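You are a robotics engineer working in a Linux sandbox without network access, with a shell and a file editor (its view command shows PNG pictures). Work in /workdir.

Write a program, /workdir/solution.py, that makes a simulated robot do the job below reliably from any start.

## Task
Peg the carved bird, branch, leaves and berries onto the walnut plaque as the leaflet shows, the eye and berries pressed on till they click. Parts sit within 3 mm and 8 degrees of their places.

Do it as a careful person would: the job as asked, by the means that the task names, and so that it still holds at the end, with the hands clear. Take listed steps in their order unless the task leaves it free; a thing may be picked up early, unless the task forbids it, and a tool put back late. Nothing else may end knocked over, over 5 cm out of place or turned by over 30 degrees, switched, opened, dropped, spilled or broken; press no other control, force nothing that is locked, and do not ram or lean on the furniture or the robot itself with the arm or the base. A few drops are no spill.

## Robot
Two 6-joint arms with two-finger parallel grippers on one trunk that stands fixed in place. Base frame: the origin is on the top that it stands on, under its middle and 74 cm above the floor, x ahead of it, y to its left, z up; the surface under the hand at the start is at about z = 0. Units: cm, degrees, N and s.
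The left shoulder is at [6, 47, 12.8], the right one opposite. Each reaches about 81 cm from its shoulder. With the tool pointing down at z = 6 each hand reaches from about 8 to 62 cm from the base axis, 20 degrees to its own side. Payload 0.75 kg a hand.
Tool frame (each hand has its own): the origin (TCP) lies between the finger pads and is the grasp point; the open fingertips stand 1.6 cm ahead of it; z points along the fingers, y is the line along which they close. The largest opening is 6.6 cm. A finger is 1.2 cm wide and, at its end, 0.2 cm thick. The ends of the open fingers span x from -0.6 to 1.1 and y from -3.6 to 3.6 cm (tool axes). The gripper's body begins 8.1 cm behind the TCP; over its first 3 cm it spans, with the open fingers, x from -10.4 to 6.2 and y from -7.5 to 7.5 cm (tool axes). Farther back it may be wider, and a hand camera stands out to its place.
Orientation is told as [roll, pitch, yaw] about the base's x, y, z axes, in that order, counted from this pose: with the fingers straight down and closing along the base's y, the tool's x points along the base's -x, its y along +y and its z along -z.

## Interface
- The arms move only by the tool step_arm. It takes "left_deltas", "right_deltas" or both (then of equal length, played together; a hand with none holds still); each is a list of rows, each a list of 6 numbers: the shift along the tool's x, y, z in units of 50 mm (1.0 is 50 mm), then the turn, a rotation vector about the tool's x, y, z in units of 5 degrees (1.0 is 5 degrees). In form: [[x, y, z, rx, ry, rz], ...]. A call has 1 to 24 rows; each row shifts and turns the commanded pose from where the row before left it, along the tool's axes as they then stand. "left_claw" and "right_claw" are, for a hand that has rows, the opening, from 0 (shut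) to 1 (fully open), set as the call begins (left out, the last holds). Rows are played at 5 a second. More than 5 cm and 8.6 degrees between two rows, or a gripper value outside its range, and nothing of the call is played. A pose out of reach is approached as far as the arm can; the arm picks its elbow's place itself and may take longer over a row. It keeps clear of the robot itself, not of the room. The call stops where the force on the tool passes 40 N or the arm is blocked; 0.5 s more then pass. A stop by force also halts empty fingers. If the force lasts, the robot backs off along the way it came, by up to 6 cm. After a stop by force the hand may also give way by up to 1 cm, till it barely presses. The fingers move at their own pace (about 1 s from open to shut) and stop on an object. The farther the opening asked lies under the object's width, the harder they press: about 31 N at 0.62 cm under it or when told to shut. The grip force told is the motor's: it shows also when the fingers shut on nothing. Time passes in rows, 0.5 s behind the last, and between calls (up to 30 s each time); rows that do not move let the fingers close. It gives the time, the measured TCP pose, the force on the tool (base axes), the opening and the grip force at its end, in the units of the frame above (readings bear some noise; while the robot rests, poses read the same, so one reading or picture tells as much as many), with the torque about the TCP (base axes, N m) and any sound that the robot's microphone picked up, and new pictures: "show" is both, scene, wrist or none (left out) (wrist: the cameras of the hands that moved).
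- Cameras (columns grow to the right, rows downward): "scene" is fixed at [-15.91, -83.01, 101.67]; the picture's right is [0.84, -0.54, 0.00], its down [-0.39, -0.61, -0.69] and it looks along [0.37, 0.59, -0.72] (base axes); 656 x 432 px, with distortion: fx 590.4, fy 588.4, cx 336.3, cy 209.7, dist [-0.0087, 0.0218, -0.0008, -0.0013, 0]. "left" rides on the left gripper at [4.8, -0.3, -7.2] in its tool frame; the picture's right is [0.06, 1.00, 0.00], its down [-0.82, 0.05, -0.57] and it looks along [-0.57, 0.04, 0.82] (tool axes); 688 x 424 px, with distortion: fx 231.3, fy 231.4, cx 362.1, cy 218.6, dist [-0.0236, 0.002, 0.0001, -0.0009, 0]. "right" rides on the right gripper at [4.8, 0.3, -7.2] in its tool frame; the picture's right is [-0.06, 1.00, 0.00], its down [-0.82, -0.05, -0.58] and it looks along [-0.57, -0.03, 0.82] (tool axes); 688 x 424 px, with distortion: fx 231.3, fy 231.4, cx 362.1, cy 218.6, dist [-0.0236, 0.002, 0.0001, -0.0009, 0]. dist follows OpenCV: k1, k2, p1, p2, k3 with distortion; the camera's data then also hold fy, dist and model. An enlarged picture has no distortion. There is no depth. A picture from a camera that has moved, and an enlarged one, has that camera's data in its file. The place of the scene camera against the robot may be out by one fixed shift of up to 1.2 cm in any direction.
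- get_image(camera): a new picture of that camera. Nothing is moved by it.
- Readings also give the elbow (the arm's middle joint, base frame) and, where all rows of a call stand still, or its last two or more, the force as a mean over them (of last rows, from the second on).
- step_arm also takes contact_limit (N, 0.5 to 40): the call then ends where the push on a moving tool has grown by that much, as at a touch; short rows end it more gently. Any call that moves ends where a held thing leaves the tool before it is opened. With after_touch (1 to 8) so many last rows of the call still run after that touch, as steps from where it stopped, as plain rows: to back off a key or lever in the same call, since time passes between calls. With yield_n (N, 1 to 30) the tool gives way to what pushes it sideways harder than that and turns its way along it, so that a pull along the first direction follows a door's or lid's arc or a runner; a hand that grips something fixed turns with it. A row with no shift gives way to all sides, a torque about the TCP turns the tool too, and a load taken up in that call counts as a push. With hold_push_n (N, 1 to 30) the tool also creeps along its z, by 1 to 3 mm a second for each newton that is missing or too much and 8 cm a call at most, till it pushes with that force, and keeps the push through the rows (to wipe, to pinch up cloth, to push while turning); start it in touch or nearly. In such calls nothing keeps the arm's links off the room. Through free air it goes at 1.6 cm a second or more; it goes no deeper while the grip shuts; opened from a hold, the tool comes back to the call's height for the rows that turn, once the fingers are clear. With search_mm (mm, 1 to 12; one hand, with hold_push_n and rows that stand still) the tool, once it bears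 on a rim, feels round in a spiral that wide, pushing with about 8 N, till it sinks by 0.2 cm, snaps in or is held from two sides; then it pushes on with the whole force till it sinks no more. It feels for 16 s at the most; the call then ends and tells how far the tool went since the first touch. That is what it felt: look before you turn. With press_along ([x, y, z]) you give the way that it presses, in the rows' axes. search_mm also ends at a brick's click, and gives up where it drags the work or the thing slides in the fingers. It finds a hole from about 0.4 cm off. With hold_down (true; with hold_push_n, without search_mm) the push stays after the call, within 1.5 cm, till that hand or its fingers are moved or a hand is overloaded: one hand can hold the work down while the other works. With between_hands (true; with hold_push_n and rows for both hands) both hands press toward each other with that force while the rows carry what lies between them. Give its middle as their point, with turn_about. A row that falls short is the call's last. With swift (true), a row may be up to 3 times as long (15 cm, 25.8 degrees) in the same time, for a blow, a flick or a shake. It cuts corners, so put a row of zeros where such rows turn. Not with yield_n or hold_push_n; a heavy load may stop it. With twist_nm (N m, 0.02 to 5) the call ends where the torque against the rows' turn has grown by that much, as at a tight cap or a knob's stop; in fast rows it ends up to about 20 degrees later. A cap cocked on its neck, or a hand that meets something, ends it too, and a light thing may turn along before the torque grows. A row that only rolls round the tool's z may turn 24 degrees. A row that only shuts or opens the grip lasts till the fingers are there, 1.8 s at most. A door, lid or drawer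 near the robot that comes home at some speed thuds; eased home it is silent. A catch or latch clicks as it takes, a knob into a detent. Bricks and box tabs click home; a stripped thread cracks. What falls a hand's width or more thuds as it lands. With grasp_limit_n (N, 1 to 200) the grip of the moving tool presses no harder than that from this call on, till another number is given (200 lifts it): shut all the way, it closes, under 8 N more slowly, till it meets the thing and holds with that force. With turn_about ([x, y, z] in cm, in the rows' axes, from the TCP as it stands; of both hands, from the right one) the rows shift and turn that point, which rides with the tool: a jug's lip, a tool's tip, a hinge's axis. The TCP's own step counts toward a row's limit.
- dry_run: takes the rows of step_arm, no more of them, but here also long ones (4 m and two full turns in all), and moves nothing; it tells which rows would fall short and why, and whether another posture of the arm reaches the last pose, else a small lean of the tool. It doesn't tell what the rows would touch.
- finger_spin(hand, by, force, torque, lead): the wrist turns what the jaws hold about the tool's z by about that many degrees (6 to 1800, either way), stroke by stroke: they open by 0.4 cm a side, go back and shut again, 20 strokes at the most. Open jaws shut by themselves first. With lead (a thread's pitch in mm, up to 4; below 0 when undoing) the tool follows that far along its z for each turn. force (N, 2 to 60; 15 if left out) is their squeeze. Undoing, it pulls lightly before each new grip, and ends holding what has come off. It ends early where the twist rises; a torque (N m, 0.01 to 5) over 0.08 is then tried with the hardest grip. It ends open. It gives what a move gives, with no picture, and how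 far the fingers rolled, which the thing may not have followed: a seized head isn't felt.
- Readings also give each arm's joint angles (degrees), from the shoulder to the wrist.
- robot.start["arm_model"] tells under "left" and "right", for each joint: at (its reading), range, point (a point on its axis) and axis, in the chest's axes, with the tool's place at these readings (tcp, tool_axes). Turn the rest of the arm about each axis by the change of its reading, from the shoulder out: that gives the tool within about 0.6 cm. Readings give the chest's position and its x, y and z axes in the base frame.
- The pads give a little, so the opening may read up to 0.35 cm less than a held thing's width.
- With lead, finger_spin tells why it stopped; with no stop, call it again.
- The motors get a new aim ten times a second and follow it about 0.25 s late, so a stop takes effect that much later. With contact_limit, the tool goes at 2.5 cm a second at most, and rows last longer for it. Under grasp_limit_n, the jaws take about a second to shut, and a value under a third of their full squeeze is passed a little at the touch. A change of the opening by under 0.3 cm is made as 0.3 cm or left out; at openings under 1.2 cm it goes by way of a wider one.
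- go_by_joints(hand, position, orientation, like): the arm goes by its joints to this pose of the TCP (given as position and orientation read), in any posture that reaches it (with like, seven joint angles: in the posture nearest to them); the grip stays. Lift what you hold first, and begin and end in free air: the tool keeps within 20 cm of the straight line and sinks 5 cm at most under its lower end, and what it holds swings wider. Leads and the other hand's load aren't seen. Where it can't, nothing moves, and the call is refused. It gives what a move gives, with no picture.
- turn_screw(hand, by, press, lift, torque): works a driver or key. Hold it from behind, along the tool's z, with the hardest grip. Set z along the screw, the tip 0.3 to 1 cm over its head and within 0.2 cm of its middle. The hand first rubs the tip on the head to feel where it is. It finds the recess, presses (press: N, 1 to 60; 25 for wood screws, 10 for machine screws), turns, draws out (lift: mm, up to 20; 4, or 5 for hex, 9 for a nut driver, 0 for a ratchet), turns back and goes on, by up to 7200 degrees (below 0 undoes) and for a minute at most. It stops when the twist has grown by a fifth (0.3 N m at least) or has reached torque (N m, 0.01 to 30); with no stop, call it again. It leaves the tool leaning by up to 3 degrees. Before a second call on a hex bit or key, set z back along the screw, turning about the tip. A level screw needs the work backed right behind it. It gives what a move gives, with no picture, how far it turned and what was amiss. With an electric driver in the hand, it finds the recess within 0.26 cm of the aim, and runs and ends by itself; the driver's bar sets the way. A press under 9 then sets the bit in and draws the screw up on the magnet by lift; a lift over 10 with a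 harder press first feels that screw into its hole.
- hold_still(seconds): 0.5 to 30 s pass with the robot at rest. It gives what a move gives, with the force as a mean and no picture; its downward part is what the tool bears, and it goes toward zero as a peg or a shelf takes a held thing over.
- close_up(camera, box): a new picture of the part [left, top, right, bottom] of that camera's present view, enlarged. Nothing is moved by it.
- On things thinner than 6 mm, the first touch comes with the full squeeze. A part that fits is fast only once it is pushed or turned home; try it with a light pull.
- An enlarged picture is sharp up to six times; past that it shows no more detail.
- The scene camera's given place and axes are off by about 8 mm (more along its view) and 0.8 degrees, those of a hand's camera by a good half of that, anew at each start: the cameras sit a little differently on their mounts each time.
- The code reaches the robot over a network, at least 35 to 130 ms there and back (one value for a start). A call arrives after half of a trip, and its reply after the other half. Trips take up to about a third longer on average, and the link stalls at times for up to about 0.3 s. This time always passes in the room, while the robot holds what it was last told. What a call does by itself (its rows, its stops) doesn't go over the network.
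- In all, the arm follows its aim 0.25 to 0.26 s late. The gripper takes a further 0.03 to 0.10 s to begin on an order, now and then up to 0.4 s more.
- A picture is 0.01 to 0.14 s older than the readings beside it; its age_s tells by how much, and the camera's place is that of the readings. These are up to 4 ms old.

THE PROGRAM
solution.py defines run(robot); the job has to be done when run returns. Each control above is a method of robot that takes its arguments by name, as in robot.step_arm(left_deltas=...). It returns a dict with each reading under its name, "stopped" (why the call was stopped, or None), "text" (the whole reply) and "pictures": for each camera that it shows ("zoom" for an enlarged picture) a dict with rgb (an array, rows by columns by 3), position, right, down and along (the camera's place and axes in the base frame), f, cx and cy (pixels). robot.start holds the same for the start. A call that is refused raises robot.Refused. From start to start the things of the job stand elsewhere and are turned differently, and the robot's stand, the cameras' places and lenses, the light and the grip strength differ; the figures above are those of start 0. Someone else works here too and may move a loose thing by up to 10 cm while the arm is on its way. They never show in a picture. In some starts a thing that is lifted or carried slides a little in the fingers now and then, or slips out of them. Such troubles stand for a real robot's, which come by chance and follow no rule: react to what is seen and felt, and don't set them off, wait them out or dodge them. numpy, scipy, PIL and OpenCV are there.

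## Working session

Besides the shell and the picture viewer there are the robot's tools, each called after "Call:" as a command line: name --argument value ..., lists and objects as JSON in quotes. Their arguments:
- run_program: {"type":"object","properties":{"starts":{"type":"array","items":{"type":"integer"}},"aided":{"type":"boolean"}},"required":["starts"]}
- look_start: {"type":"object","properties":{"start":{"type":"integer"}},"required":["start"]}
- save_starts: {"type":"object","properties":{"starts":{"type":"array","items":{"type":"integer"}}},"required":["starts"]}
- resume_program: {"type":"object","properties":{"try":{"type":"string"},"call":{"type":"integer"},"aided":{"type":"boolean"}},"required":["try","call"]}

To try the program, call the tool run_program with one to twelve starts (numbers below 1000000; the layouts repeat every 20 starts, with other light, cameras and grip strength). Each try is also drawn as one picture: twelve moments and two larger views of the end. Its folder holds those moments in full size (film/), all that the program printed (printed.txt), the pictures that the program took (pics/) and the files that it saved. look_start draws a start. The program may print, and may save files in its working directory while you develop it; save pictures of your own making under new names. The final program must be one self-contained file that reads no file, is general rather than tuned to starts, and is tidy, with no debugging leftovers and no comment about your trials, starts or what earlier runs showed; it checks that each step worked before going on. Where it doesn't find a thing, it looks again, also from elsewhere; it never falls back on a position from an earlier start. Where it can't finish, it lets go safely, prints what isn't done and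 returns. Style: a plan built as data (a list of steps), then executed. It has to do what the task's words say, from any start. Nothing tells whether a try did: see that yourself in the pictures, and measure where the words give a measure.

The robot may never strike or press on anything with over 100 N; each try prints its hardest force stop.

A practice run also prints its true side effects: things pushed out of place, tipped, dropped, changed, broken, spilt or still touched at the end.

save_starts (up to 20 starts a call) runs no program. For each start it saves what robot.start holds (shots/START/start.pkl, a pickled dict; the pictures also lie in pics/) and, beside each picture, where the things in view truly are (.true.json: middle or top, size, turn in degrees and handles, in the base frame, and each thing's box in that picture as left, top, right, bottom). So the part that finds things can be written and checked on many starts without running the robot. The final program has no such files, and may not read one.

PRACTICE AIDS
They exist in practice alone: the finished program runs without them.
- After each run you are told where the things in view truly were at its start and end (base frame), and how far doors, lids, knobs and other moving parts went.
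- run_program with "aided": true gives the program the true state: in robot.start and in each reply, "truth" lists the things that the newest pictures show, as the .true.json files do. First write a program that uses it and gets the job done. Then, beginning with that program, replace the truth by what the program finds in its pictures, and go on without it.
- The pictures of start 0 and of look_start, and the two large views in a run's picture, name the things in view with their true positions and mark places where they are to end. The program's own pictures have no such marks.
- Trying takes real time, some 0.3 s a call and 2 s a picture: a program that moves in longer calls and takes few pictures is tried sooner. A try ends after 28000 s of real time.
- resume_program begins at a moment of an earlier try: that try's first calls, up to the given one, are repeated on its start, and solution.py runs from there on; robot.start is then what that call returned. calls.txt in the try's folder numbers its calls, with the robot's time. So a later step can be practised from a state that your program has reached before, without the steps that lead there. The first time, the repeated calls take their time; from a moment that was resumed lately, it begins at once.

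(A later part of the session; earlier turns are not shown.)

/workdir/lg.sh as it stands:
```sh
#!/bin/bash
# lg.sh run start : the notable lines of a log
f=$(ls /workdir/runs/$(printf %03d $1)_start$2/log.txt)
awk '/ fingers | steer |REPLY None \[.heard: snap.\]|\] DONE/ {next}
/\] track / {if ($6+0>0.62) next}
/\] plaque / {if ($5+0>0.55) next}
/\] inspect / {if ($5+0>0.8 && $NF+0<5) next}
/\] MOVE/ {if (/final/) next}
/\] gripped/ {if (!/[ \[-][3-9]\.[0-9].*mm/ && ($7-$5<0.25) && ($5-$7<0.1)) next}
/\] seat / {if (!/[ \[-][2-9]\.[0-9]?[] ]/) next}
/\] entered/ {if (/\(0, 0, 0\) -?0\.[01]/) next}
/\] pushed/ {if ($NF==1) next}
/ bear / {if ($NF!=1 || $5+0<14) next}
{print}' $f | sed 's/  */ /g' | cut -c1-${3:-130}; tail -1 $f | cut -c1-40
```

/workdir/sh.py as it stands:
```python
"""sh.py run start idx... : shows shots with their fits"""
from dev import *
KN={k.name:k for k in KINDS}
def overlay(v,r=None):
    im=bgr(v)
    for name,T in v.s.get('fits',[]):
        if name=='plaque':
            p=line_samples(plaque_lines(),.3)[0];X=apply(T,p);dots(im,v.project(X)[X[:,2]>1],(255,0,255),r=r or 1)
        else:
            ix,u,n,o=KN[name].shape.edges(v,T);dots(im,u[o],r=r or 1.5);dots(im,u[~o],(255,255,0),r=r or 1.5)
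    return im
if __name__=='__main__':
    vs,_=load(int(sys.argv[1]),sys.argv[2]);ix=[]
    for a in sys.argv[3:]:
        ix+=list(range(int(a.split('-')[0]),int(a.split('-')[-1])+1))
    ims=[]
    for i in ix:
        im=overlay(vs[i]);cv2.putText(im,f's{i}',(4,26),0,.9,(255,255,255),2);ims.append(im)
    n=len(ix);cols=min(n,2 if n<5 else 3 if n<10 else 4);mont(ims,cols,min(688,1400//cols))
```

Call:
run_program --starts '[1,4,6,8,13,19]'

```text
start 1: the program ran to its end; ended at 790 s after 775 calls; force stops 0; side effects: none; picture: runs/034_start1/film.png
truly, at the start (base frame, cm): carved branch middle [49.1, 5.8, 2.0], turned 74.0 degrees; carved bird body middle [18.9, 21.7, 2.1], turned -76.0 degrees; carved tail middle [29.1, 37.1, 1.4], turned -112.0 degrees; carved wing middle [36.6, 33.0, 1.9], turned 22.0 degrees; carved leaf middle [20.5, -21.4, 2.0], turned 156.0 degrees; carved leaf middle [16.4, -29.8, 0.8], turned -53.0 degrees; carved leaf middle [17.2, -12.3, 0.8], turned 163.0 degrees; carved leaf middle [30.5, -27.5, 2.0], turned -5.0 degrees; carved leaf middle [47.2, -11.8, 2.0], turned 100.0 degrees; eye bead middle [40.6, 18.3, 1.7], turned -22.0 degrees; wooden berry middle [42.6, -16.4, 2.0], turned 37.0 degrees; wooden berry middle [41.4, -25.6, 2.0], turned 25.0 degrees; wooden berry middle [37.9, -29.9, 2.0], turned 108.0 degrees; walnut plaque middle [32.7, 0.0, 2.6], turned -90.0 degrees; bird plaque project board middle [36.2, 0.0, 1.0], turned -90.0 degrees; leaflet middle [63.5, 0.0, 13.3], turned -90.0 degrees
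truly, at the end (base frame, cm): carved branch middle [28.8, 5.5, 3.8], turned -90.0 degrees; carved bird body middle [35.4, 0.9, 4.2], turned -90.0 degrees; carved tail middle [28.2, -2.4, 3.8], turned -90.0 degrees; carved wing middle [34.0, -0.4, 5.3], turned -91.0 degrees; carved leaf middle [27.6, -9.2, 3.8], turned -126.0 degrees; carved leaf middle [33.6, -9.5, 3.8], turned -80.0 degrees; carved leaf middle [38.0, -6.3, 3.8], turned -39.0 degrees; carved leaf middle [32.6, 8.0, 3.8], turned 70.0 degrees; carved leaf middle [37.6, 8.4, 3.8], turned 40.0 degrees; eye bead middle [38.9, 1.6, 5.1], turned -112.0 degrees; wooden berry middle [25.8, 5.0, 3.8], turned -37.0 degrees; wooden berry middle [33.8, -4.7, 3.8], turned 26.0 degrees; wooden berry middle [30.4, -5.4, 3.8], turned 110.0 degrees; duster middle [28.5, -44.2, 1.9], its own corners [[37.2, -44.5, 0.1], [25.9, -50.6, 0.1], [28.7, -39.4, 0.1], [34.9, -42.9, 3.6]], 17% lying open; walnut plaque middle [32.6, 0.0, 2.6], turned -90.0 degrees; bird plaque project board middle [36.2, 0.0, 1.0], turned -90.0 degrees
All parts are on the plaque.

start 4: the program ran to its end; ended at 773 s after 757 calls; force stops 0; side effects: none; picture: runs/034_start4/film.png
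truly, at the start (base frame, cm): carved branch middle [47.4, 1.0, 2.0], turned -98.0 degrees; carved bird body middle [16.1, 16.6, 1.2], turned 140.0 degrees; carved tail middle [20.7, 29.3, 2.0], turned -72.0 degrees; carved wing middle [48.2, 25.0, 1.9], turned 45.0 degrees; carved leaf middle [21.9, -16.5, 2.0], turned -169.0 degrees; carved leaf middle [18.8, -7.7, 1.5], turned 13.0 degrees; carved leaf middle [29.2, -20.9, 2.0], turned 154.0 degrees; carved leaf middle [22.9, -30.5, 2.0], turned -59.0 degrees; carved leaf middle [46.5, -12.5, 2.0], turned -31.0 degrees; eye bead middle [42.0, 17.4, 1.7], turned -170.0 degrees; wooden berry middle [35.7, -21.1, 2.0], turned -1.0 degrees; wooden berry middle [41.6, -28.6, 2.0], turned -157.0 degrees; wooden berry middle [33.2, -27.3, 2.0], turned -58.0 degrees; walnut plaque middle [32.7, 0.0, 2.6], turned -90.0 degrees; bird plaque project board middle [36.2, 0.0, 1.0], turned -90.0 degrees; duster middle [28.5, -44.2, 1.9], its own corners [[37.2, -44.5, 0.1], [25.9, -50.6, 0.1], [28.7, -39.4, 0.1], [34.9, -42.9, 3.6]], 17% lying open
truly, at the end (base frame, cm): carved branch middle [28.9, 5.5, 3.8], turned -90.0 degrees; carved bird body middle [35.6, 0.8, 4.2], turned -90.0 degrees; carved tail middle [28.4, -2.4, 3.8], turned -90.0 degrees; carved wing middle [34.2, -0.4, 5.3], turned -91.0 degrees; carved leaf middle [33.8, -9.5, 3.8], turned -80.0 degrees; carved leaf middle [27.7, -9.3, 3.8], turned -125.0 degrees; carved leaf middle [38.2, -6.3, 3.8], turned -40.0 degrees; carved leaf middle [32.7, 8.0, 3.8], turned 70.0 degrees; carved leaf middle [37.8, 8.4, 3.8], turned 40.0 degrees; eye bead middle [39.1, 1.7, 5.1], turned 98.0 degrees; wooden berry middle [25.9, 4.9, 3.8], turned -70.0 degrees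; wooden berry middle [30.6, -5.5, 3.8], turned -156.0 degrees; wooden berry middle [34.0, -4.7, 3.8], turned 20.0 degrees; duster middle [28.5, -44.2, 1.9], its own corners [[37.2, -44.5, 0.1], [25.9, -50.6, 0.1], [28.7, -39.4, 0.1], [34.9, -42.9, 3.6]], 17% lying open; walnut plaque middle [32.8, 0.0, 2.6], turned -90.0 degrees; bird plaque project board middle [36.2, 0.0, 1.0], turned -90.0 degrees
All parts are on the plaque.

start 6: the program ran to its end; ended at 829 s after 807 calls; force stops 0; side effects: none; picture: runs/034_start6/film.png
truly, at the start (base frame, cm): carved branch middle [47.5, 3.2, 2.0], turned -104.0 degrees; carved bird body middle [26.3, 19.8, 2.4], turned 165.0 degrees; carved tail middle [31.4, 31.2, 2.0], turned 177.0 degrees; carved wing middle [45.3, 25.6, 1.9], turned -168.0 degrees; carved leaf middle [16.1, -32.4, 0.8], turned 177.0 degrees; carved leaf middle [28.9, -31.4, 2.0], turned -98.0 degrees; carved leaf middle [18.7, -16.4, 1.5], turned -15.0 degrees; carved leaf middle [17.3, -26.8, 0.8], turned -99.0 degrees; carved leaf middle [48.9, -6.2, 2.0], turned -155.0 degrees; eye bead middle [37.5, 21.3, 1.7], turned 175.0 degrees; wooden berry middle [47.0, -11.4, 2.0], turned -103.0 degrees; wooden berry middle [48.3, -23.4, 2.0], turned -117.0 degrees; wooden berry middle [39.4, -25.1, 2.0], turned 54.0 degrees; walnut plaque middle [32.7, 0.0, 2.6], turned -90.0 degrees; bird plaque project board middle [36.2, 0.0, 1.0], turned -90.0 degrees; leaflet middle [63.5, 0.0, 13.3], turned -90.0 degrees
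truly, at the end (base frame, cm): carved branch middle [28.9, 5.5, 3.8], turned -90.0 degrees; carved bird body middle [35.6, 0.9, 4.2], turned -90.0 degrees; carved tail middle [28.4, -2.4, 3.8], turned -90.0 degrees; carved wing middle [34.1, -0.3, 5.3], turned -90.0 degrees; carved leaf middle [38.2, -6.2, 3.8], turned -40.0 degrees; carved leaf middle [32.8, 8.0, 3.8], turned 71.0 degrees; carved leaf middle [27.7, -9.3, 3.8], turned -125.0 degrees; carved leaf middle [33.8, -9.4, 3.8], turned -80.0 degrees; carved leaf middle [37.8, 8.4, 3.8], turned 42.0 degrees; eye bead middle [39.0, 1.7, 5.1], turned 82.0 degrees; wooden berry middle [30.6, -5.4, 3.8], turned 103.0 degrees; wooden berry middle [34.0, -4.7, 3.8], turned -165.0 degrees; wooden berry middle [26.0, 5.0, 3.8], turned -21.0 degrees; duster middle [28.5, -44.2, 1.9], its own corners [[37.2, -44.5, 0.1], [25.9, -50.6, 0.1], [28.7, -39.4, 0.1], [35.0, -42.8, 3.6]], 17% lying open; walnut plaque middle [32.8, 0.0, 2.6], turned -90.0 degrees; bird plaque project board middle [36.2, 0.0, 1.0], turned -90.0 degrees
All parts are on the plaque.

start 8: the program ran to its end; ended at 935 s after 880 calls; force stops 0; side effects: none; picture: runs/034_start8/film.png
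truly, at the start (base frame, cm): carved branch middle [48.9, -3.4, 2.0], turned -82.0 degrees; carved bird body middle [22.2, 22.8, 2.4], turned -17.0 degrees; carved tail middle [30.1, 37.0, 1.7], turned -20.0 degrees; carved wing middle [42.1, 35.3, 1.9], turned -152.0 degrees; carved leaf middle [15.4, -28.8, 0.8], turned -64.0 degrees; carved leaf middle [25.4, -32.2, 2.0], turned 13.0 degrees; carved leaf middle [22.9, -18.0, 2.0], turned -155.0 degrees; carved leaf middle [34.4, -17.0, 2.0], turned -85.0 degrees; eye bead middle [44.8, 19.6, 1.7], turned -90.0 degrees; wooden berry middle [42.7, -19.8, 2.0], turned -135.0 degrees; wooden berry middle [54.1, -32.0, 0.8], turned -91.0 degrees; wooden berry middle [32.8, -26.3, 2.0], turned 155.0 degrees; walnut plaque middle [32.7, 0.0, 2.6], turned -90.0 degrees; bird plaque project board middle [36.2, 0.0, 1.0], turned -90.0 degrees; leaflet middle [63.6, -5.8, 13.3], turned -90.0 degrees; duster middle [28.5, -44.2, 1.9], its own corners [[37.2, -44.5, 0.1], [25.9, -50.6, 0.1], [28.7, -39.4, 0.1], [34.9, -42.8, 3.6]], 17% lying open
truly, at the end (base frame, cm): carved branch middle [28.8, 5.5, 3.8], turned -91.0 degrees; carved bird body middle [35.5, 0.8, 4.2], turned -90.0 degrees; carved tail middle [28.2, -2.4, 3.8], turned -90.0 degrees; carved wing middle [34.0, -0.5, 5.3], turned -91.0 degrees; carved leaf middle [27.5, -9.3, 3.8], turned -125.0 degrees; carved leaf middle [33.6, -9.5, 3.8], turned -80.0 degrees; carved leaf middle [38.0, -6.3, 3.8], turned -40.0 degrees; carved leaf middle [37.7, 8.3, 3.8], turned 40.0 degrees; eye bead middle [38.9, 1.6, 5.1], turned 176.0 degrees; wooden berry middle [25.8, 5.0, 3.8], turned 68.0 degrees; wooden berry middle [30.4, -5.5, 3.8], turned -21.0 degrees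; wooden berry middle [33.8, -4.8, 3.8], turned 173.0 degrees; duster middle [28.5, -44.2, 1.9], its own corners [[37.2, -44.5, 0.1], [25.9, -50.6, 0.1], [28.7, -39.4, 0.1], [34.9, -42.8, 3.6]], 17% lying open; walnut plaque middle [32.6, -0.1, 2.6], turned -90.0 degrees; bird plaque project board middle [36.2, 0.0, 1.0], turned -90.0 degrees
All parts are on the plaque.

start 13: the program ran to its end; ended at 938 s after 872 calls; force stops 0; side effects: none; picture: runs/034_start13/film.png
truly, at the start (base frame, cm): carved branch middle [34.6, -20.3, 2.0], turned -32.0 degrees; carved bird body middle [15.7, 7.2, 1.2], turned -116.0 degrees; carved tail middle [21.1, 30.5, 2.0], turned 90.0 degrees; carved wing middle [44.0, 25.9, 1.9], turned 77.0 degrees; carved leaf middle [21.5, -20.2, 2.0], turned 38.0 degrees; carved leaf middle [16.4, -35.1, 0.8], turned -75.0 degrees; carved leaf middle [21.2, -29.1, 2.0], turned -106.0 degrees; carved leaf middle [31.2, -29.5, 2.0], turned -70.0 degrees; carved leaf middle [48.4, -14.0, 2.0], turned 95.0 degrees; eye bead middle [46.5, 21.6, 1.7], turned 30.0 degrees; wooden berry middle [49.5, -8.5, 2.0], turned 8.0 degrees; wooden berry middle [35.9, -28.7, 2.0], turned -40.0 degrees; wooden berry middle [47.4, -37.0, 0.8], turned 0.0 degrees; walnut plaque middle [32.7, 0.0, 2.6], turned -90.0 degrees; bird plaque project board middle [36.2, 0.0, 1.0], turned -90.0 degrees; duster middle [28.5, -44.2, 1.9], its own corners [[37.2, -44.5, 0.1], [25.9, -50.6, 0.1], [28.7, -39.4, 0.1], [34.9, -42.9, 3.6]], 17% lying open
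truly, at the end (base frame, cm): carved branch middle [28.9, 5.5, 3.8], turned -90.0 degrees; carved bird body middle [35.6, 0.9, 4.2], turned -90.0 degrees; carved tail middle [28.4, -2.4, 3.8], turned -89.0 degrees; carved wing middle [34.2, -0.4, 5.3], turned -90.0 degrees; carved leaf middle [33.8, -9.5, 3.8], turned -80.0 degrees; carved leaf middle [38.2, -6.3, 3.8], turned -41.0 degrees; carved leaf middle [27.8, -9.2, 3.8], turned -125.0 degrees; carved leaf middle [37.8, 8.4, 3.8], turned 45.0 degrees; carved leaf middle [32.8, 8.0, 3.8], turned 70.0 degrees; eye bead middle [39.1, 1.7, 5.1], turned -55.0 degrees; wooden berry middle [34.0, -4.7, 3.8], turned 8.0 degrees; wooden berry middle [26.0, 5.0, 3.8], turned 168.0 degrees; wooden berry middle [30.6, -5.4, 3.8], turned -144.0 degrees; duster middle [28.5, -44.2, 1.9], its own corners [[37.2, -44.5, 0.1], [25.9, -50.6, 0.1], [28.7, -39.4, 0.1], [34.9, -42.9, 3.6]], 17% lying open; yellow plug middle [11.5, -65.3, 0.7], turned -90.0 degrees; walnut plaque middle [32.8, 0.0, 2.6], turned -90.0 degrees
All parts are on the plaque.

start 19: the program ran to its end; ended at 1082 s after 972 calls; force stops 0; side effects: none; picture: runs/034_start19/film.png
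truly, at the start (base frame, cm): carved branch middle [49.2, 0.1, 2.0], turned 80.0 degrees; carved bird body middle [26.4, 19.2, 2.4], turned 91.0 degrees; carved tail middle [19.2, 33.1, 1.6], turned 101.0 degrees; carved wing middle [42.3, 30.0, 1.9], turned -77.0 degrees; carved leaf middle [27.9, -21.3, 2.0], turned -26.0 degrees; carved leaf middle [18.0, -6.0, 0.8], turned 141.0 degrees; carved leaf middle [31.2, -29.5, 2.0], turned -70.0 degrees; carved leaf middle [38.1, -18.2, 2.0], turned 143.0 degrees; eye bead middle [44.7, 12.9, 1.7], turned -155.0 degrees; wooden berry middle [45.0, -15.5, 2.0], turned 71.0 degrees; wooden berry middle [51.9, -34.3, 2.0], turned -167.0 degrees; wooden berry middle [37.7, -26.9, 2.0], turned 87.0 degrees; walnut plaque middle [32.7, 0.0, 2.6], turned -90.0 degrees; bird plaque project board middle [36.2, 0.0, 1.0], turned -90.0 degrees; leaflet middle [64.0, -0.2, 13.3], turned -91.0 degrees; duster middle [28.5, -44.2, 1.9], its own corners [[37.2, -44.5, 0.1], [25.9, -50.6, 0.1], [28.7, -39.4, 0.1], [35.0, -42.8, 3.6]], 17% lying open
truly, at the end (base frame, cm): carved branch middle [28.8, 5.6, 3.8], turned -89.0 degrees; carved bird body middle [35.6, 1.0, 4.2], turned -89.0 degrees; carved tail middle [28.3, -2.3, 3.8], turned -90.0 degrees; carved wing middle [34.2, -0.2, 5.3], turned -92.0 degrees; carved leaf middle [38.3, -6.1, 3.8], turned -39.0 degrees; carved leaf middle [33.9, -9.3, 3.8], turned -79.0 degrees; carved leaf middle [27.8, -9.2, 3.8], turned -124.0 degrees; carved leaf middle [37.7, 8.6, 3.8], turned 41.0 degrees; carved leaf middle [32.7, 8.1, 3.8], turned 71.0 degrees; eye bead middle [39.0, 1.9, 5.1], turned 118.0 degrees; wooden berry middle [25.9, 5.0, 3.8], turned 105.0 degrees; wooden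 berry middle [30.6, -5.3, 3.8], turned -170.0 degrees; wooden berry middle [34.0, -4.6, 3.8], turned 73.0 degrees; duster middle [28.5, -44.2, 1.9], its own corners [[37.2, -44.5, 0.1], [25.9, -50.6, 0.1], [28.7, -39.4, 0.1], [35.0, -42.8, 3.6]], 17% lying open; walnut plaque middle [32.7, 0.1, 2.6], turned -89.0 degrees; bird plaque project board middle [36.2, 0.0, 1.0], turned -90.0 degrees
All parts are on the plaque.
```

```bash
cd /workdir; for s in 1 4 6 8 13 19; do echo "== $s snaps $(grep -c 'heard: snap' runs/034_start$s/log.txt) pops $(grep -c pop runs/034_start$s/log.txt)"; ./lg.sh 34 $s 140 | grep -v "survey 0\|seat branch\|set down\|gripped 4\.[89]"; done; ls runs/034_start8 runs/034_start8/film
```

```text
== 1 snaps 4 pops 0
[60 s26 105s] MOVE branch 1.71 left branch at [46.9 13.1 1.9] yaw 60 tilt 0 [ 0.3 -0.7 20.7]mm [175. 23. -23.]deg 3.12
[75 s27 125s] gripped 1.63 of 1.92 [1.7 1.9 1.4]mm [0.5 0.3 0.3]deg
[77 s28 127s] track branch 0.06 [ 0. -0. -0.]mm [0.1 0. 0.2]deg
[77 s28 127s] slid? 0.96 [ 0.4 -0.5 -0.3]mm [ 0.2 0.4 14.9]deg
[133 s39 184s] inspect 0.83 tail at [28.6 37.5 1. ] yaw 176 tilt 34
[154 s42 209s] track tail 0.59 [ 0.1 -0. 0.1]mm [-0. -0. -0.]deg
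[154 s42 209s] slid? 0.93 [ 0. -0.8 0. ]mm [-5.1 -1.1 0.2]deg
[191 s48 238s] inspect 0.97 body at [18.1 21.9 1.4] yaw -143 tilt 13
[352 s75 389s] pressed -0.09 [ 13.4 -16.5 22.9] 180.0
[766 s171 775s] track berry 0.0 [0. 0. 0.]mm [0. 0. 0.]deg
[776 s177 786s] seat berry 3 [-0.   0.2 
== 4 snaps 4 pops 0
[293 s68 323s] entered eye (0, 0, 0) 0.35 [-1.6 1.8 -3.5] [-9.7 11.1 11.4]
[335 s73 363s] pressed -0.01 [-12.5 16.3 12.1] 180.0
[536 s112 568s] inspect 0.94 leaf at [18.9 -7.6 1.3] yaw 14 tilt 16
[557 s114 593s] tight route -60.49
[748 s169 759s] track berry 0.0 [ 0. 0. -0.]mm [0. 0. 0.]deg
[758 s175 769s] seat berry 3 [ 0.1  0.  
== 6 snaps 4 pops 0
[298 s68 334s] entered eye (0, 0, 0) 0.41 [-1.9 2.1 -4.1] [-9.3 10.4 8.7]
[334 s73 367s] MOVE leaf 1 2.67 right leaf at [ 42.2 -18.6 2. ] yaw 0 tilt 0 [ 0.1 -0. 20.7]mm [-178.5 0. 23.5]deg 3.39
[420 s85 453s] seat leaf 1 [-0.4 -0.2 0.8 0. -0. 2. ]
[577 s113 609s] inspect 0.94 leaf at [ 18.5 -16.2 1.3] yaw -15 tilt 16
[706 s137 735s] entered berry 2 (0, 0, 0) 0.2 [-1.3 0. -2. ] [-4.5 -4.7 11.7]
[798 s170 814s] track berry 0.0 [0. 0. 0.]mm [0. 0. 0.]deg
[808 s176 826s] seat berry 3 [-0.   0.  
== 8 snaps 4 pops 0
[109 s35 158s] inspect 0.78 tail at [30.9 36.8 1.7] yaw -94 tilt 15
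[111 s36 160s] inspect 0.82 tail at [30.8 36.8 1.8] yaw -94 tilt 15
[197 s54 254s] inspect 0.97 wing at [42.8 35. 1.7] yaw 149 tilt 6
[311 s72 362s] pressed 0.02 [ 11. -15. 22.1] 180.0
[361 s84 420s] MOVE leaf 2 0.83 right leaf at [ 27.6 -29.4 2. ] yaw 0 tilt 0 [ 0. 3.6 19. ]mm [ 127.3 -127.3 -0. ]deg 6.11
[577 s121 624s] entered leaf 5 (0, 0, 0) 0.69 [-1.3 -1.9 -6.9] [-4.4 -8.2 11.7]
[580 s122 627s] track leaf 0.62 [ 3. -0. 2.1]mm [ 0. -5.4 -0.1]deg
[580 s122 627s] slid? 0.92 [ 2.6 -0.2 1.9]mm [ -0.8 -12.8 -0.3]deg
[600 s123 643s] entered leaf 5 (0, 0, 0) 0.61 [-1.8 -2.1 -6.1] [-3.8 -5.7 10.6]
[603 s124 646s] track leaf 0.45 [ 5.1 -0.1 3. ]mm [ 0. -5.2 0.1]deg
[603 s124 646s] slid? 0.97 [2.8 0.1 1.9]mm [ 0.8 -15.2 0.1]deg
[625 s125 664s] entered leaf 5 (0.11, 0, 2) 0.2 [ 0.1 0.5 -2. ] [ 0.2 2.4 10.7]
[729 s146 772s] inspect 0.81 berry at [ 54.6 -32.3 0.8] yaw 88 tilt 88
[729 s146 772s] MOVE berry 3 0.88 right berry at [ 44.9 -30.4 2. ] yaw 0 tilt 90 [ 0. 11.1 2.1]mm [ 61.9 -61.9 73.7]deg 2.8
[762 s150 814s] inspect 0.84 berry at [ 44.6 -30.2 2. ] yaw -1 tilt 88
[762 s150 814s] MOVE berry 3 1.86 right berry at [ 44.9 -29.4 2.1] yaw 150 tilt 10 [ 0. 9.2 19.5]mm [ 97.5 97.5 -45.5]deg 2.8
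[871 s184 920s] track berry 0.0 [-0. 0. 0.]mm [0. 0. 0.]deg
[881 s190 931s] seat berry 3 [ 0.   0.2 
== 13 snaps 5 pops 1
[287 s68 331s] bear 17 [39.06 1.49 4.52] [ 3.6 -7.3 24.8] 1
[289 s68 333s] REPLY None ['heard: pop'] 
[309 s71 356s] pressed 0.05 [ 7.9 -12.3 22.5] 180.0
[359 s80 406s] entered leaf 1 (0, 0, 0) -0.2 [-0.2 0.3 2. ] [ -9.8 -18.1 7.2]
[367 s83 416s] MOVE leaf 2 0.83 right leaf at [ 47.1 -14.2 2. ] yaw 0 tilt 0 [ 0. 3.6 19. ]mm [ 127.3 -127.3 -0. ]deg 6.11
[616 s129 663s] entered berry 1 (0, 0, 0) -0.26 [0.2 0.6 2.6] [ 6.7 16.5 20.3]
[722 s166 777s] survey 1 [-21. 21.] 161 berry 26,4 0.53; berry 33,-5 0.46; berry 47,-37 0.42; berry 36,0 0.29; berry 39,1 0.21
[725 s167 783s] inspect 0.16 berry at [27.4 6. 4. ] yaw -173 tilt 91
[728 s168 790s] inspect 0.12 berry at [34.3 -7.1 3.7] yaw 145 tilt 96
[730 s169 794s] inspect 0.67 berry at [ 47.3 -37.1 0.8] yaw 0 tilt 90
[732 s170 795s] inspect 0.72 berry at [ 47.3 -37.2 0.5] yaw 0 tilt 90
[732 s170 795s] MOVE berry 3 0.98 right berry at [ 44.6 -30.3 2. ] yaw 0 tilt 90 [-0. 11.1 16.3]mm [ 76.6 76.6 -64.3]deg 2.8
[761 s174 827s] inspect 0.81 berry at [ 44.6 -30.1 2. ] yaw 1 tilt 90
[761 s174 827s] MOVE berry 3 2.06 right berry at [ 44.6 -29.4 2.1] yaw 150 tilt 10 [ 0. 9.2 19.5]mm [ 97.5 97.5 -45.5]deg 2.8
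[842 s196 911s] seat eye [-0.7 2.7 3.8 -2.4 3.6 -1.2]
[848 s200 915s] seat leaf 1 [ 0.7 0.4 1.5 -0. -0. 5. ]
[863 s210 922s] track berry 0.0 [-0. -0. -0.]mm [0. 0. 0.]deg
[873 s216 934s] seat berry 3 [-0.2  0.5 
== 19 snaps 4 pops 0
[59 s26 106s] MOVE branch 4.39 left branch at [47.6 0.7 1.9] yaw 90 tilt 0 [ 3.9 -0.2 21.1]mm [168.8 22.2 -45.2]deg 3.21
[72 s27 125s] gripped 1.62 of 2.01 [-1.2 -0.7 1.6]mm [0.3 0.2 0. ]deg
[74 s28 127s] track branch 0.06 [ 0.4 -0.4 -0.1]mm [0.3 0.1 0.5]deg
[74 s28 127s] slid? 0.97 [-0.1 -1.1 0.3]mm [ 0.4 0.4 14.7]deg
[139 s39 206s] inspect 0.93 tail at [19. 33.1 1.6] yaw 32 tilt 24
[198 s50 268s] slid? 0.69 [ 0.2 -0.4 0.3]mm [-0.1 -0.3 -0.2]deg
[329 s75 400s] pressed -0.01 [-0.1 1.7 11. ] 180.0
[491 s105 560s] inspect 1.2 leaf at [ 17.3 -29.2 0.7] yaw 86 tilt 180
[491 s105 560s] MOVE leaf 4 2.64 right leaf at [ 27.9 -29.5 2.3] yaw -150 tilt 100 [ 0. -11.1 -5.6]mm [-31.3 31.3 86. ]deg 6.11
[527 s109 607s] inspect 0.87 leaf at [ 27.9 -29.5 2.3] yaw -149 tilt 89
[527 s109 607s] MOVE leaf 4 3.77 right leaf at [ 27.7 -28.9 2.1] yaw -120 tilt 10 [ 0. -14.1 12.5]mm [-90.7 -90.7 -52.4]deg 6.11
[543 s111 632s] SETBACK the arm was stopped
[558 s113 648s] inspect 0.77 leaf at [ 28.1 -30. 2.3] yaw 39 tilt 88
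[560 s114 650s] inspect 0.85 leaf at [ 28.1 -30.1 2.3] yaw -142 tilt 89
[560 s114 650s] MOVE leaf 4 0.45 right leaf at [ 27.6 -28.1 2.3] yaw 0 tilt 90 [-3.6 -8.1 7.5]mm [-90. 0. 0.]deg 2.7
[589 s118 687s] inspect 0.87 leaf at [ 27.7 -28.1 2.3] yaw 0 tilt 89
[589 s118 687s] MOVE leaf 4 5.12 right leaf at [ 27.6 -28.8 2. ] yaw -150 tilt 0 [ -1. -14.2 15.9]mm [-104.8 -97.7 -43.4]deg 6.1
[815 s158 922s] pressed 0.05 [-3.9 -8.5 12.3] 180.0
[874 s186 986s] survey 1 [-21. 22.] 151 berry 33,-5 0.43; berry 25,4 0.41; berry 36,1 0.30; berry 52,-34 0.26
[876 s187 990s] inspect 0.23 berry at [32.1 -5.6 3.9] yaw -65 tilt 88
[879 s188 997s] inspect 0.17 berry at [24.2 3.5 3.7] yaw 91 tilt 98
[881 s189 1000s] inspect 0.22 berry at [35.4 0.4 5.8] yaw 155 tilt 88
[963 s220 1066s] track berry 0.0 [ 0. -0. 0.]mm [0. 0. 0.]deg
[973 s226 1078s] seat berry 3 [-0.1  0.2
runs/034_start8:
calls.txt
film
film.png
log.txt
pics
printed.txt
shots.pkl
solution.py

runs/034_start8/film:
00_0s.png
01_45s.png
02_75s.png
03_120s.png
04_168s.png
05_235s.png
06_291s.png
07_400s.png
08_554s.png
09_721s.png
10_804s.png
11_935s.png
```

View /workdir/runs/034_start8/film.png

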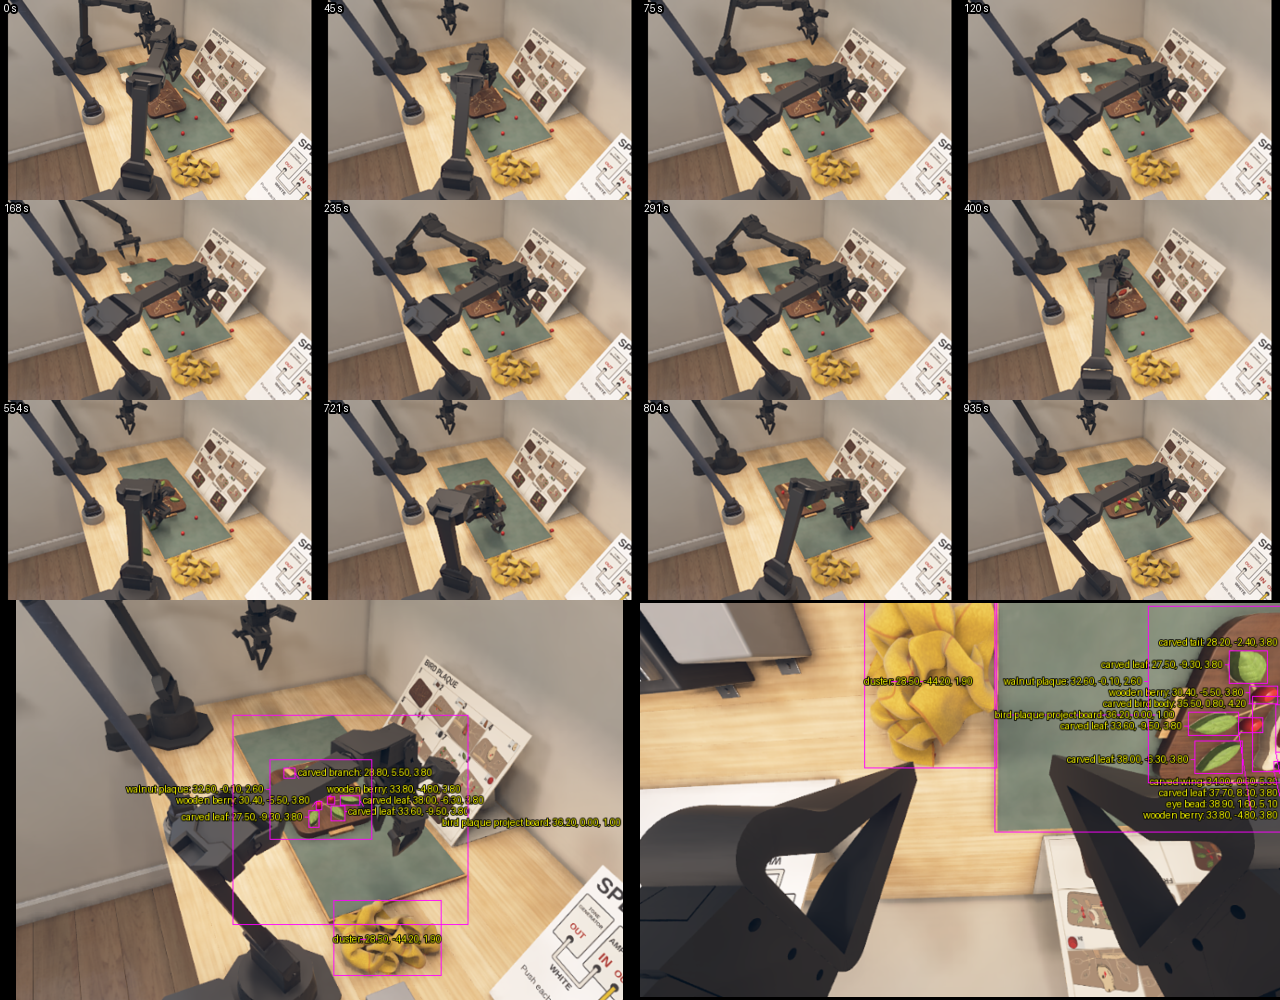

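```bash
cd /workdir && awk '/^\[(27[0-9]|28[0-9]|29[0-9]) /' runs/034_start13/log.txt | sed 's/  */ /g' | cut -c1-140; sed -n 283,290p runs/034_start13/calls.txt; echo; awk '/^\[(52[7-9]|5[3-5][0-9]) /' runs/034_start19/log.txt | sed 's/  */ /g' | cut -c1-200; echo; awk '/^\[(5[3-9][0-9]|6[0-3][0-9]) /' runs/034_start8/log.txt | sed 's/  */ /g' | cut -c1-140; echo; awk '/^\[(27[0-9]|28[0-9]|29[0-9]|3[0-3][0-9]) /' runs/034_start4/log.txt | sed 's/  */ /g' | cut -c1-140; python sh.py 34 8 117-125 161
```

```text
[271 s64 317s] track eye 0.8 [-0.2 0.3 -0.1]mm [ 0.6 -0. -3.4]deg
[273 s65 321s] track eye 0.86 [ 0.1 -0. -0.1]mm [-0.4 -0. 2.2]deg
[274 s66 321s] plaque 0.85 [ 1.3 0.2 -0.1]mm [ 0. -0.1 0.1]deg
[276 s67 323s] track eye 0.85 [ 0. 0. -0.1]mm [ 0.4 -0. -2.5]deg
[277 s68 323s] plaque 0.76 [1. 0.1 0.3]mm [-0.1 -0.1 0.1]deg
[283 s68 328s] bear 4 [39.08 1.41 4.71] [-5.4 5.2 9.2] 0
[284 s68 328s] bear 8 [39.09 1.41 4.66] [ 8. -9.8 18.3] 0
[284 s68 328s] entered eye (0, 0, 0) 0.04 [-1.2 0.3 -0.4] [ 8. -9.8 18.3]
[285 s68 329s] bear 11 [39.07 1.46 4.57] [-5.7 4.5 15.9] 0
[286 s68 330s] bear 14 [39.07 1.47 4.55] [ 11.3 -17.7 26. ] 0
[287 s68 331s] REPLY None ['heard: snap'] 
[287 s68 331s] bear 17 [39.06 1.49 4.52] [ 3.6 -7.3 24.8] 1
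[289 s68 333s] REPLY None ['heard: pop'] 
[292 s69 337s] plaque 0.9 [0.9 0.2 0.1]mm [-0.1 0. -0.1]deg
[293 s70 337s] track eye 0.79 [-0. 0.7 1.4]mm [ 0. -0. 0.5]deg
[293 s70 337s] seat eye [ 0.7 0.8 1.4 0. -0. 0.5]
[296 s71 344s] track eye 0.82 [0.3 0.5 1.2]mm [-0. -0. 0.9]deg
283 329.1 s step_arm
284 329.9 s step_arm
285 330.6 s step_arm
286 332.0 s step_arm
287 333.4 s step_arm
288 335.6 s step_arm
289 337.0 s step_arm
290 337.1 s close_up

[527 s109 607s] inspect 0.87 leaf at [ 27.9 -29.5 2.3] yaw -149 tilt 89
[527 s109 607s] MOVE leaf 4 3.77 right leaf at [ 27.7 -28.9 2.1] yaw -120 tilt 10 [ 0. -14.1 12.5]mm [-90.7 -90.7 -52.4]deg 6.11
[530 s110 617s] track leaf 0.7 [ 0.5 -0.6 0.4]mm [ 0.7 0.1 -0.5]deg
[540 s110 627s] gripped 4.83 of 4.91 [ 0. -0.7 0.9]mm [-0.2 0.3 0.3]deg
[542 s111 629s] track leaf 0.86 [ 0. -0.1 -0.1]mm [-0. 0.3 -0.2]deg
[543 s111 632s] SETBACK the arm was stopped
[546 s112 635s] track leaf 0.85 [ 0. 0. -0.]mm [-0. 0. -0.]deg
[552 s112 640s] set down -0.27 [ 3.8 6.5 16.8]
[558 s113 648s] inspect 0.77 leaf at [ 28.1 -30. 2.3] yaw 39 tilt 88

[532 s112 585s] bear 4 [34.24 -9.79 3.09] [-0.2 -0.8 9.5] 0
[533 s112 585s] bear 8 [34.24 -9.78 3.09] [ 3.1 2.3 14. ] 0
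[533 s112 585s] entered leaf 4 (0, 0, 0) 0.04 [-0.2 -0.1 -0.4] [ 3.1 2.3 14. ]
[538 s113 591s] plaque 0.88 [-0.5 0.1 0.3]mm [-0.1 0. -0.4]deg
[539 s114 591s] track leaf 0.91 [-0.2 0.2 0.8]mm [-0. -0. -0.]deg
[539 s114 591s] seat leaf 4 [-0.5 0.2 0.8 -0. -0. -0. ]
[539 s114 591s] DONE leaf 4
[541 s115 594s] inspect 1.0 leaf at [ 15.9 -29.3 0.7] yaw -64 tilt 0
[541 s115 594s] MOVE leaf 5 0.21 right final [-5.8 0. 19.1]mm [179.3 -0. 15.7]deg 3.39
[543 s116 595s] track leaf 0.99 [-0. -0.1 0.4]mm [-0. 0. -0.]deg
[558 s116 608s] gripped 2.18 of 2.19 [-0.9 -0.6 -0.2]mm [ 0. -0. -0.]deg
[560 s117 610s] track leaf 0.92 [ 0.1 -0.1 0.3]mm [-0. 0. 0.1]deg
[562 s118 613s] track leaf 0.87 [ 0.1 -0. 0.2]mm [ 0. 0. -0.1]deg
[563 s119 613s] plaque 0.96 [-0. 0.4 0.2]mm [ 0.1 0.1 -0.3]deg
[565 s120 615s] track leaf 0.95 [0. 0. 0.1]mm [-0. 0. 0.1]deg
[566 s121 615s] plaque 0.92 [-0.6 0.9 -0.2]mm [-0. 0.2 -0.4]deg
[576 s121 623s] bear 4 [28.39 -9.27 3.64] [-1.7 -4.2 11.4] 0
[577 s121 624s] bear 8 [28.39 -9.27 3.63] [-4.4 -8.2 11.7] 0
[577 s121 624s] entered leaf 5 (0, 0, 0) 0.69 [-1.3 -1.9 -6.9] [-4.4 -8.2 11.7]
[580 s122 627s] track leaf 0.62 [ 3. -0. 2.1]mm [ 0. -5.4 -0.1]deg
[580 s122 627s] slid? 0.92 [ 2.6 -0.2 1.9]mm [ -0.8 -12.8 -0.3]deg
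[581 s123 627s] plaque 0.94 [ 0.6 -0.3 0.3]mm [ 0. 0.1 -0.5]deg
[599 s123 642s] bear 4 [28.3 -9.34 3.64] [ -6.3 -10.1 5.6] 0
[600 s123 643s] bear 8 [28.31 -9.36 3.63] [-3.8 -5.7 10.6] 0
[600 s123 643s] entered leaf 5 (0, 0, 0) 0.61 [-1.8 -2.1 -6.1] [-3.8 -5.7 10.6]
[603 s124 646s] track leaf 0.45 [ 5.1 -0.1 3. ]mm [ 0. -5.2 0.1]deg
[603 s124 646s] slid? 0.97 [2.8 0.1 1.9]mm [ 0.8 -15.2 0.1]deg
[604 s125 646s] plaque 0.96 [ 1.3 -0.4 -0.9]mm [-0. 0.1 -0.3]deg
[624 s125 663s] bear 4 [28.15 -9.69 3.1 ] [-1.6 -0.8 6.4] 0
[625 s125 664s] bear 8 [28.14 -9.71 3.1 ] [ 0.2 2.4 10.7] 0
[625 s125 664s] entered leaf 5 (0.11, 0, 2) 0.2 [ 0.1 0.5 -2. ] [ 0.2 2.4 10.7]
[630 s126 670s] plaque 0.89 [ 1.5 -0.2 0. ]mm [ 0.1 -0.1 -0.4]deg
[631 s127 670s] track leaf 0.89 [ 0.3 -0.3 0.5]mm [-0. -0. 0.4]deg
[631 s127 670s] seat leaf 5 [-0.1 -0.3 0.5 -0. -0. 0.4]
[631 s127 670s] DONE leaf 5
[633 s128 673s] inspect 1.0 berry at [ 43.2 -20.1 2.2] yaw -0 tilt 0
[633 s128 673s] MOVE berry 1 0.16 right final [ 3.6 0. 19. ]mm [ 0. 180. 0.]deg 2.8
[635 s129 676s] track berry 0.86 [ 0.2 -0.3 -0.2]mm [ 0. -0. 0.]deg

[271 s65 307s] track eye 0.85 [ 0. 0.1 -0.1]mm [ 0.4 0. -2.6]deg
[272 s66 307s] plaque 0.88 [ 0.7 0.8 -0.1]mm [-0.1 -0.1 -0. ]deg
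[274 s67 309s] track eye 0.84 [ 0. 0. -0.1]mm [ 0.1 0. -0.7]deg
[275 s68 309s] plaque 0.83 [1.2 0.8 0.3]mm [-0.2 -0.2 -0. ]deg
[292 s68 322s] bear 4 [39.39 1.66 5.07] [-11.9 14.2 8.6] 0
[293 s68 323s] bear 8 [39.41 1.59 4.95] [-9.7 11.1 11.4] 0
[293 s68 323s] entered eye (0, 0, 0) 0.35 [-1.6 1.8 -3.5] [-9.7 11.1 11.4]
[296 s69 326s] track eye 0.92 [-0.5 0.1 0.6]mm [-1.5 11.5 1.7]deg
[297 s70 326s] plaque 0.77 [0.6 0.7 0.3]mm [-0.2 -0.1 -0.1]deg
[313 s70 339s] bear 4 [39.33 1.69 4.71] [-9.6 12. 10.2] 0
[314 s70 340s] bear 8 [39.32 1.72 4.72] [-5.9 4.6 17.1] 0
[314 s70 340s] entered eye (0, 0, 0) 0.11 [-0.9 1. -1.1] [-5.9 4.6 17.1]
[315 s70 340s] bear 11 [39.32 1.76 4.71] [-4.7 3.1 18.6] 0
[316 s70 341s] bear 14 [39.29 1.84 4.71] [-7.5 4.6 17. ] 0
[317 s70 342s] bear 17 [39.29 1.87 4.7 ] [-6.6 2.8 17.8] 0
[322 s71 348s] plaque 0.86 [0.7 0.4 0.2]mm [-0.1 -0.2 -0. ]deg
[323 s72 348s] track eye 0.8 [-1.1 0.4 1.8]mm [ 0. -0. -0.4]deg
[323 s72 348s] seat eye [ 0.1 0.6 1.8 0. -0. -0.4]
[326 s73 354s] track eye 0.86 [-0.6 0.4 1.6]mm [ 0. -0. -0.7]deg
[333 s73 361s] bear 4 [39.18 2.01 5.74] [-6.8 8.8 10.9] 0
[334 s73 362s] bear 8 [39.18 2. 5.72] [-12.2 16.3 11.1] 0
[335 s73 363s] REPLY None ['heard: snap'] 
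[335 s73 363s] bear 11 [39.15 1.99 5.59] [-12.5 16.3 12.1] 1
[335 s73 363s] pressed -0.01 [-12.5 16.3 12.1] 180.0
[339 s74 367s] plaque 0.92 [ 0.5 0.7 -0.2]mm [ 0.1 0.1 -0.1]deg
```

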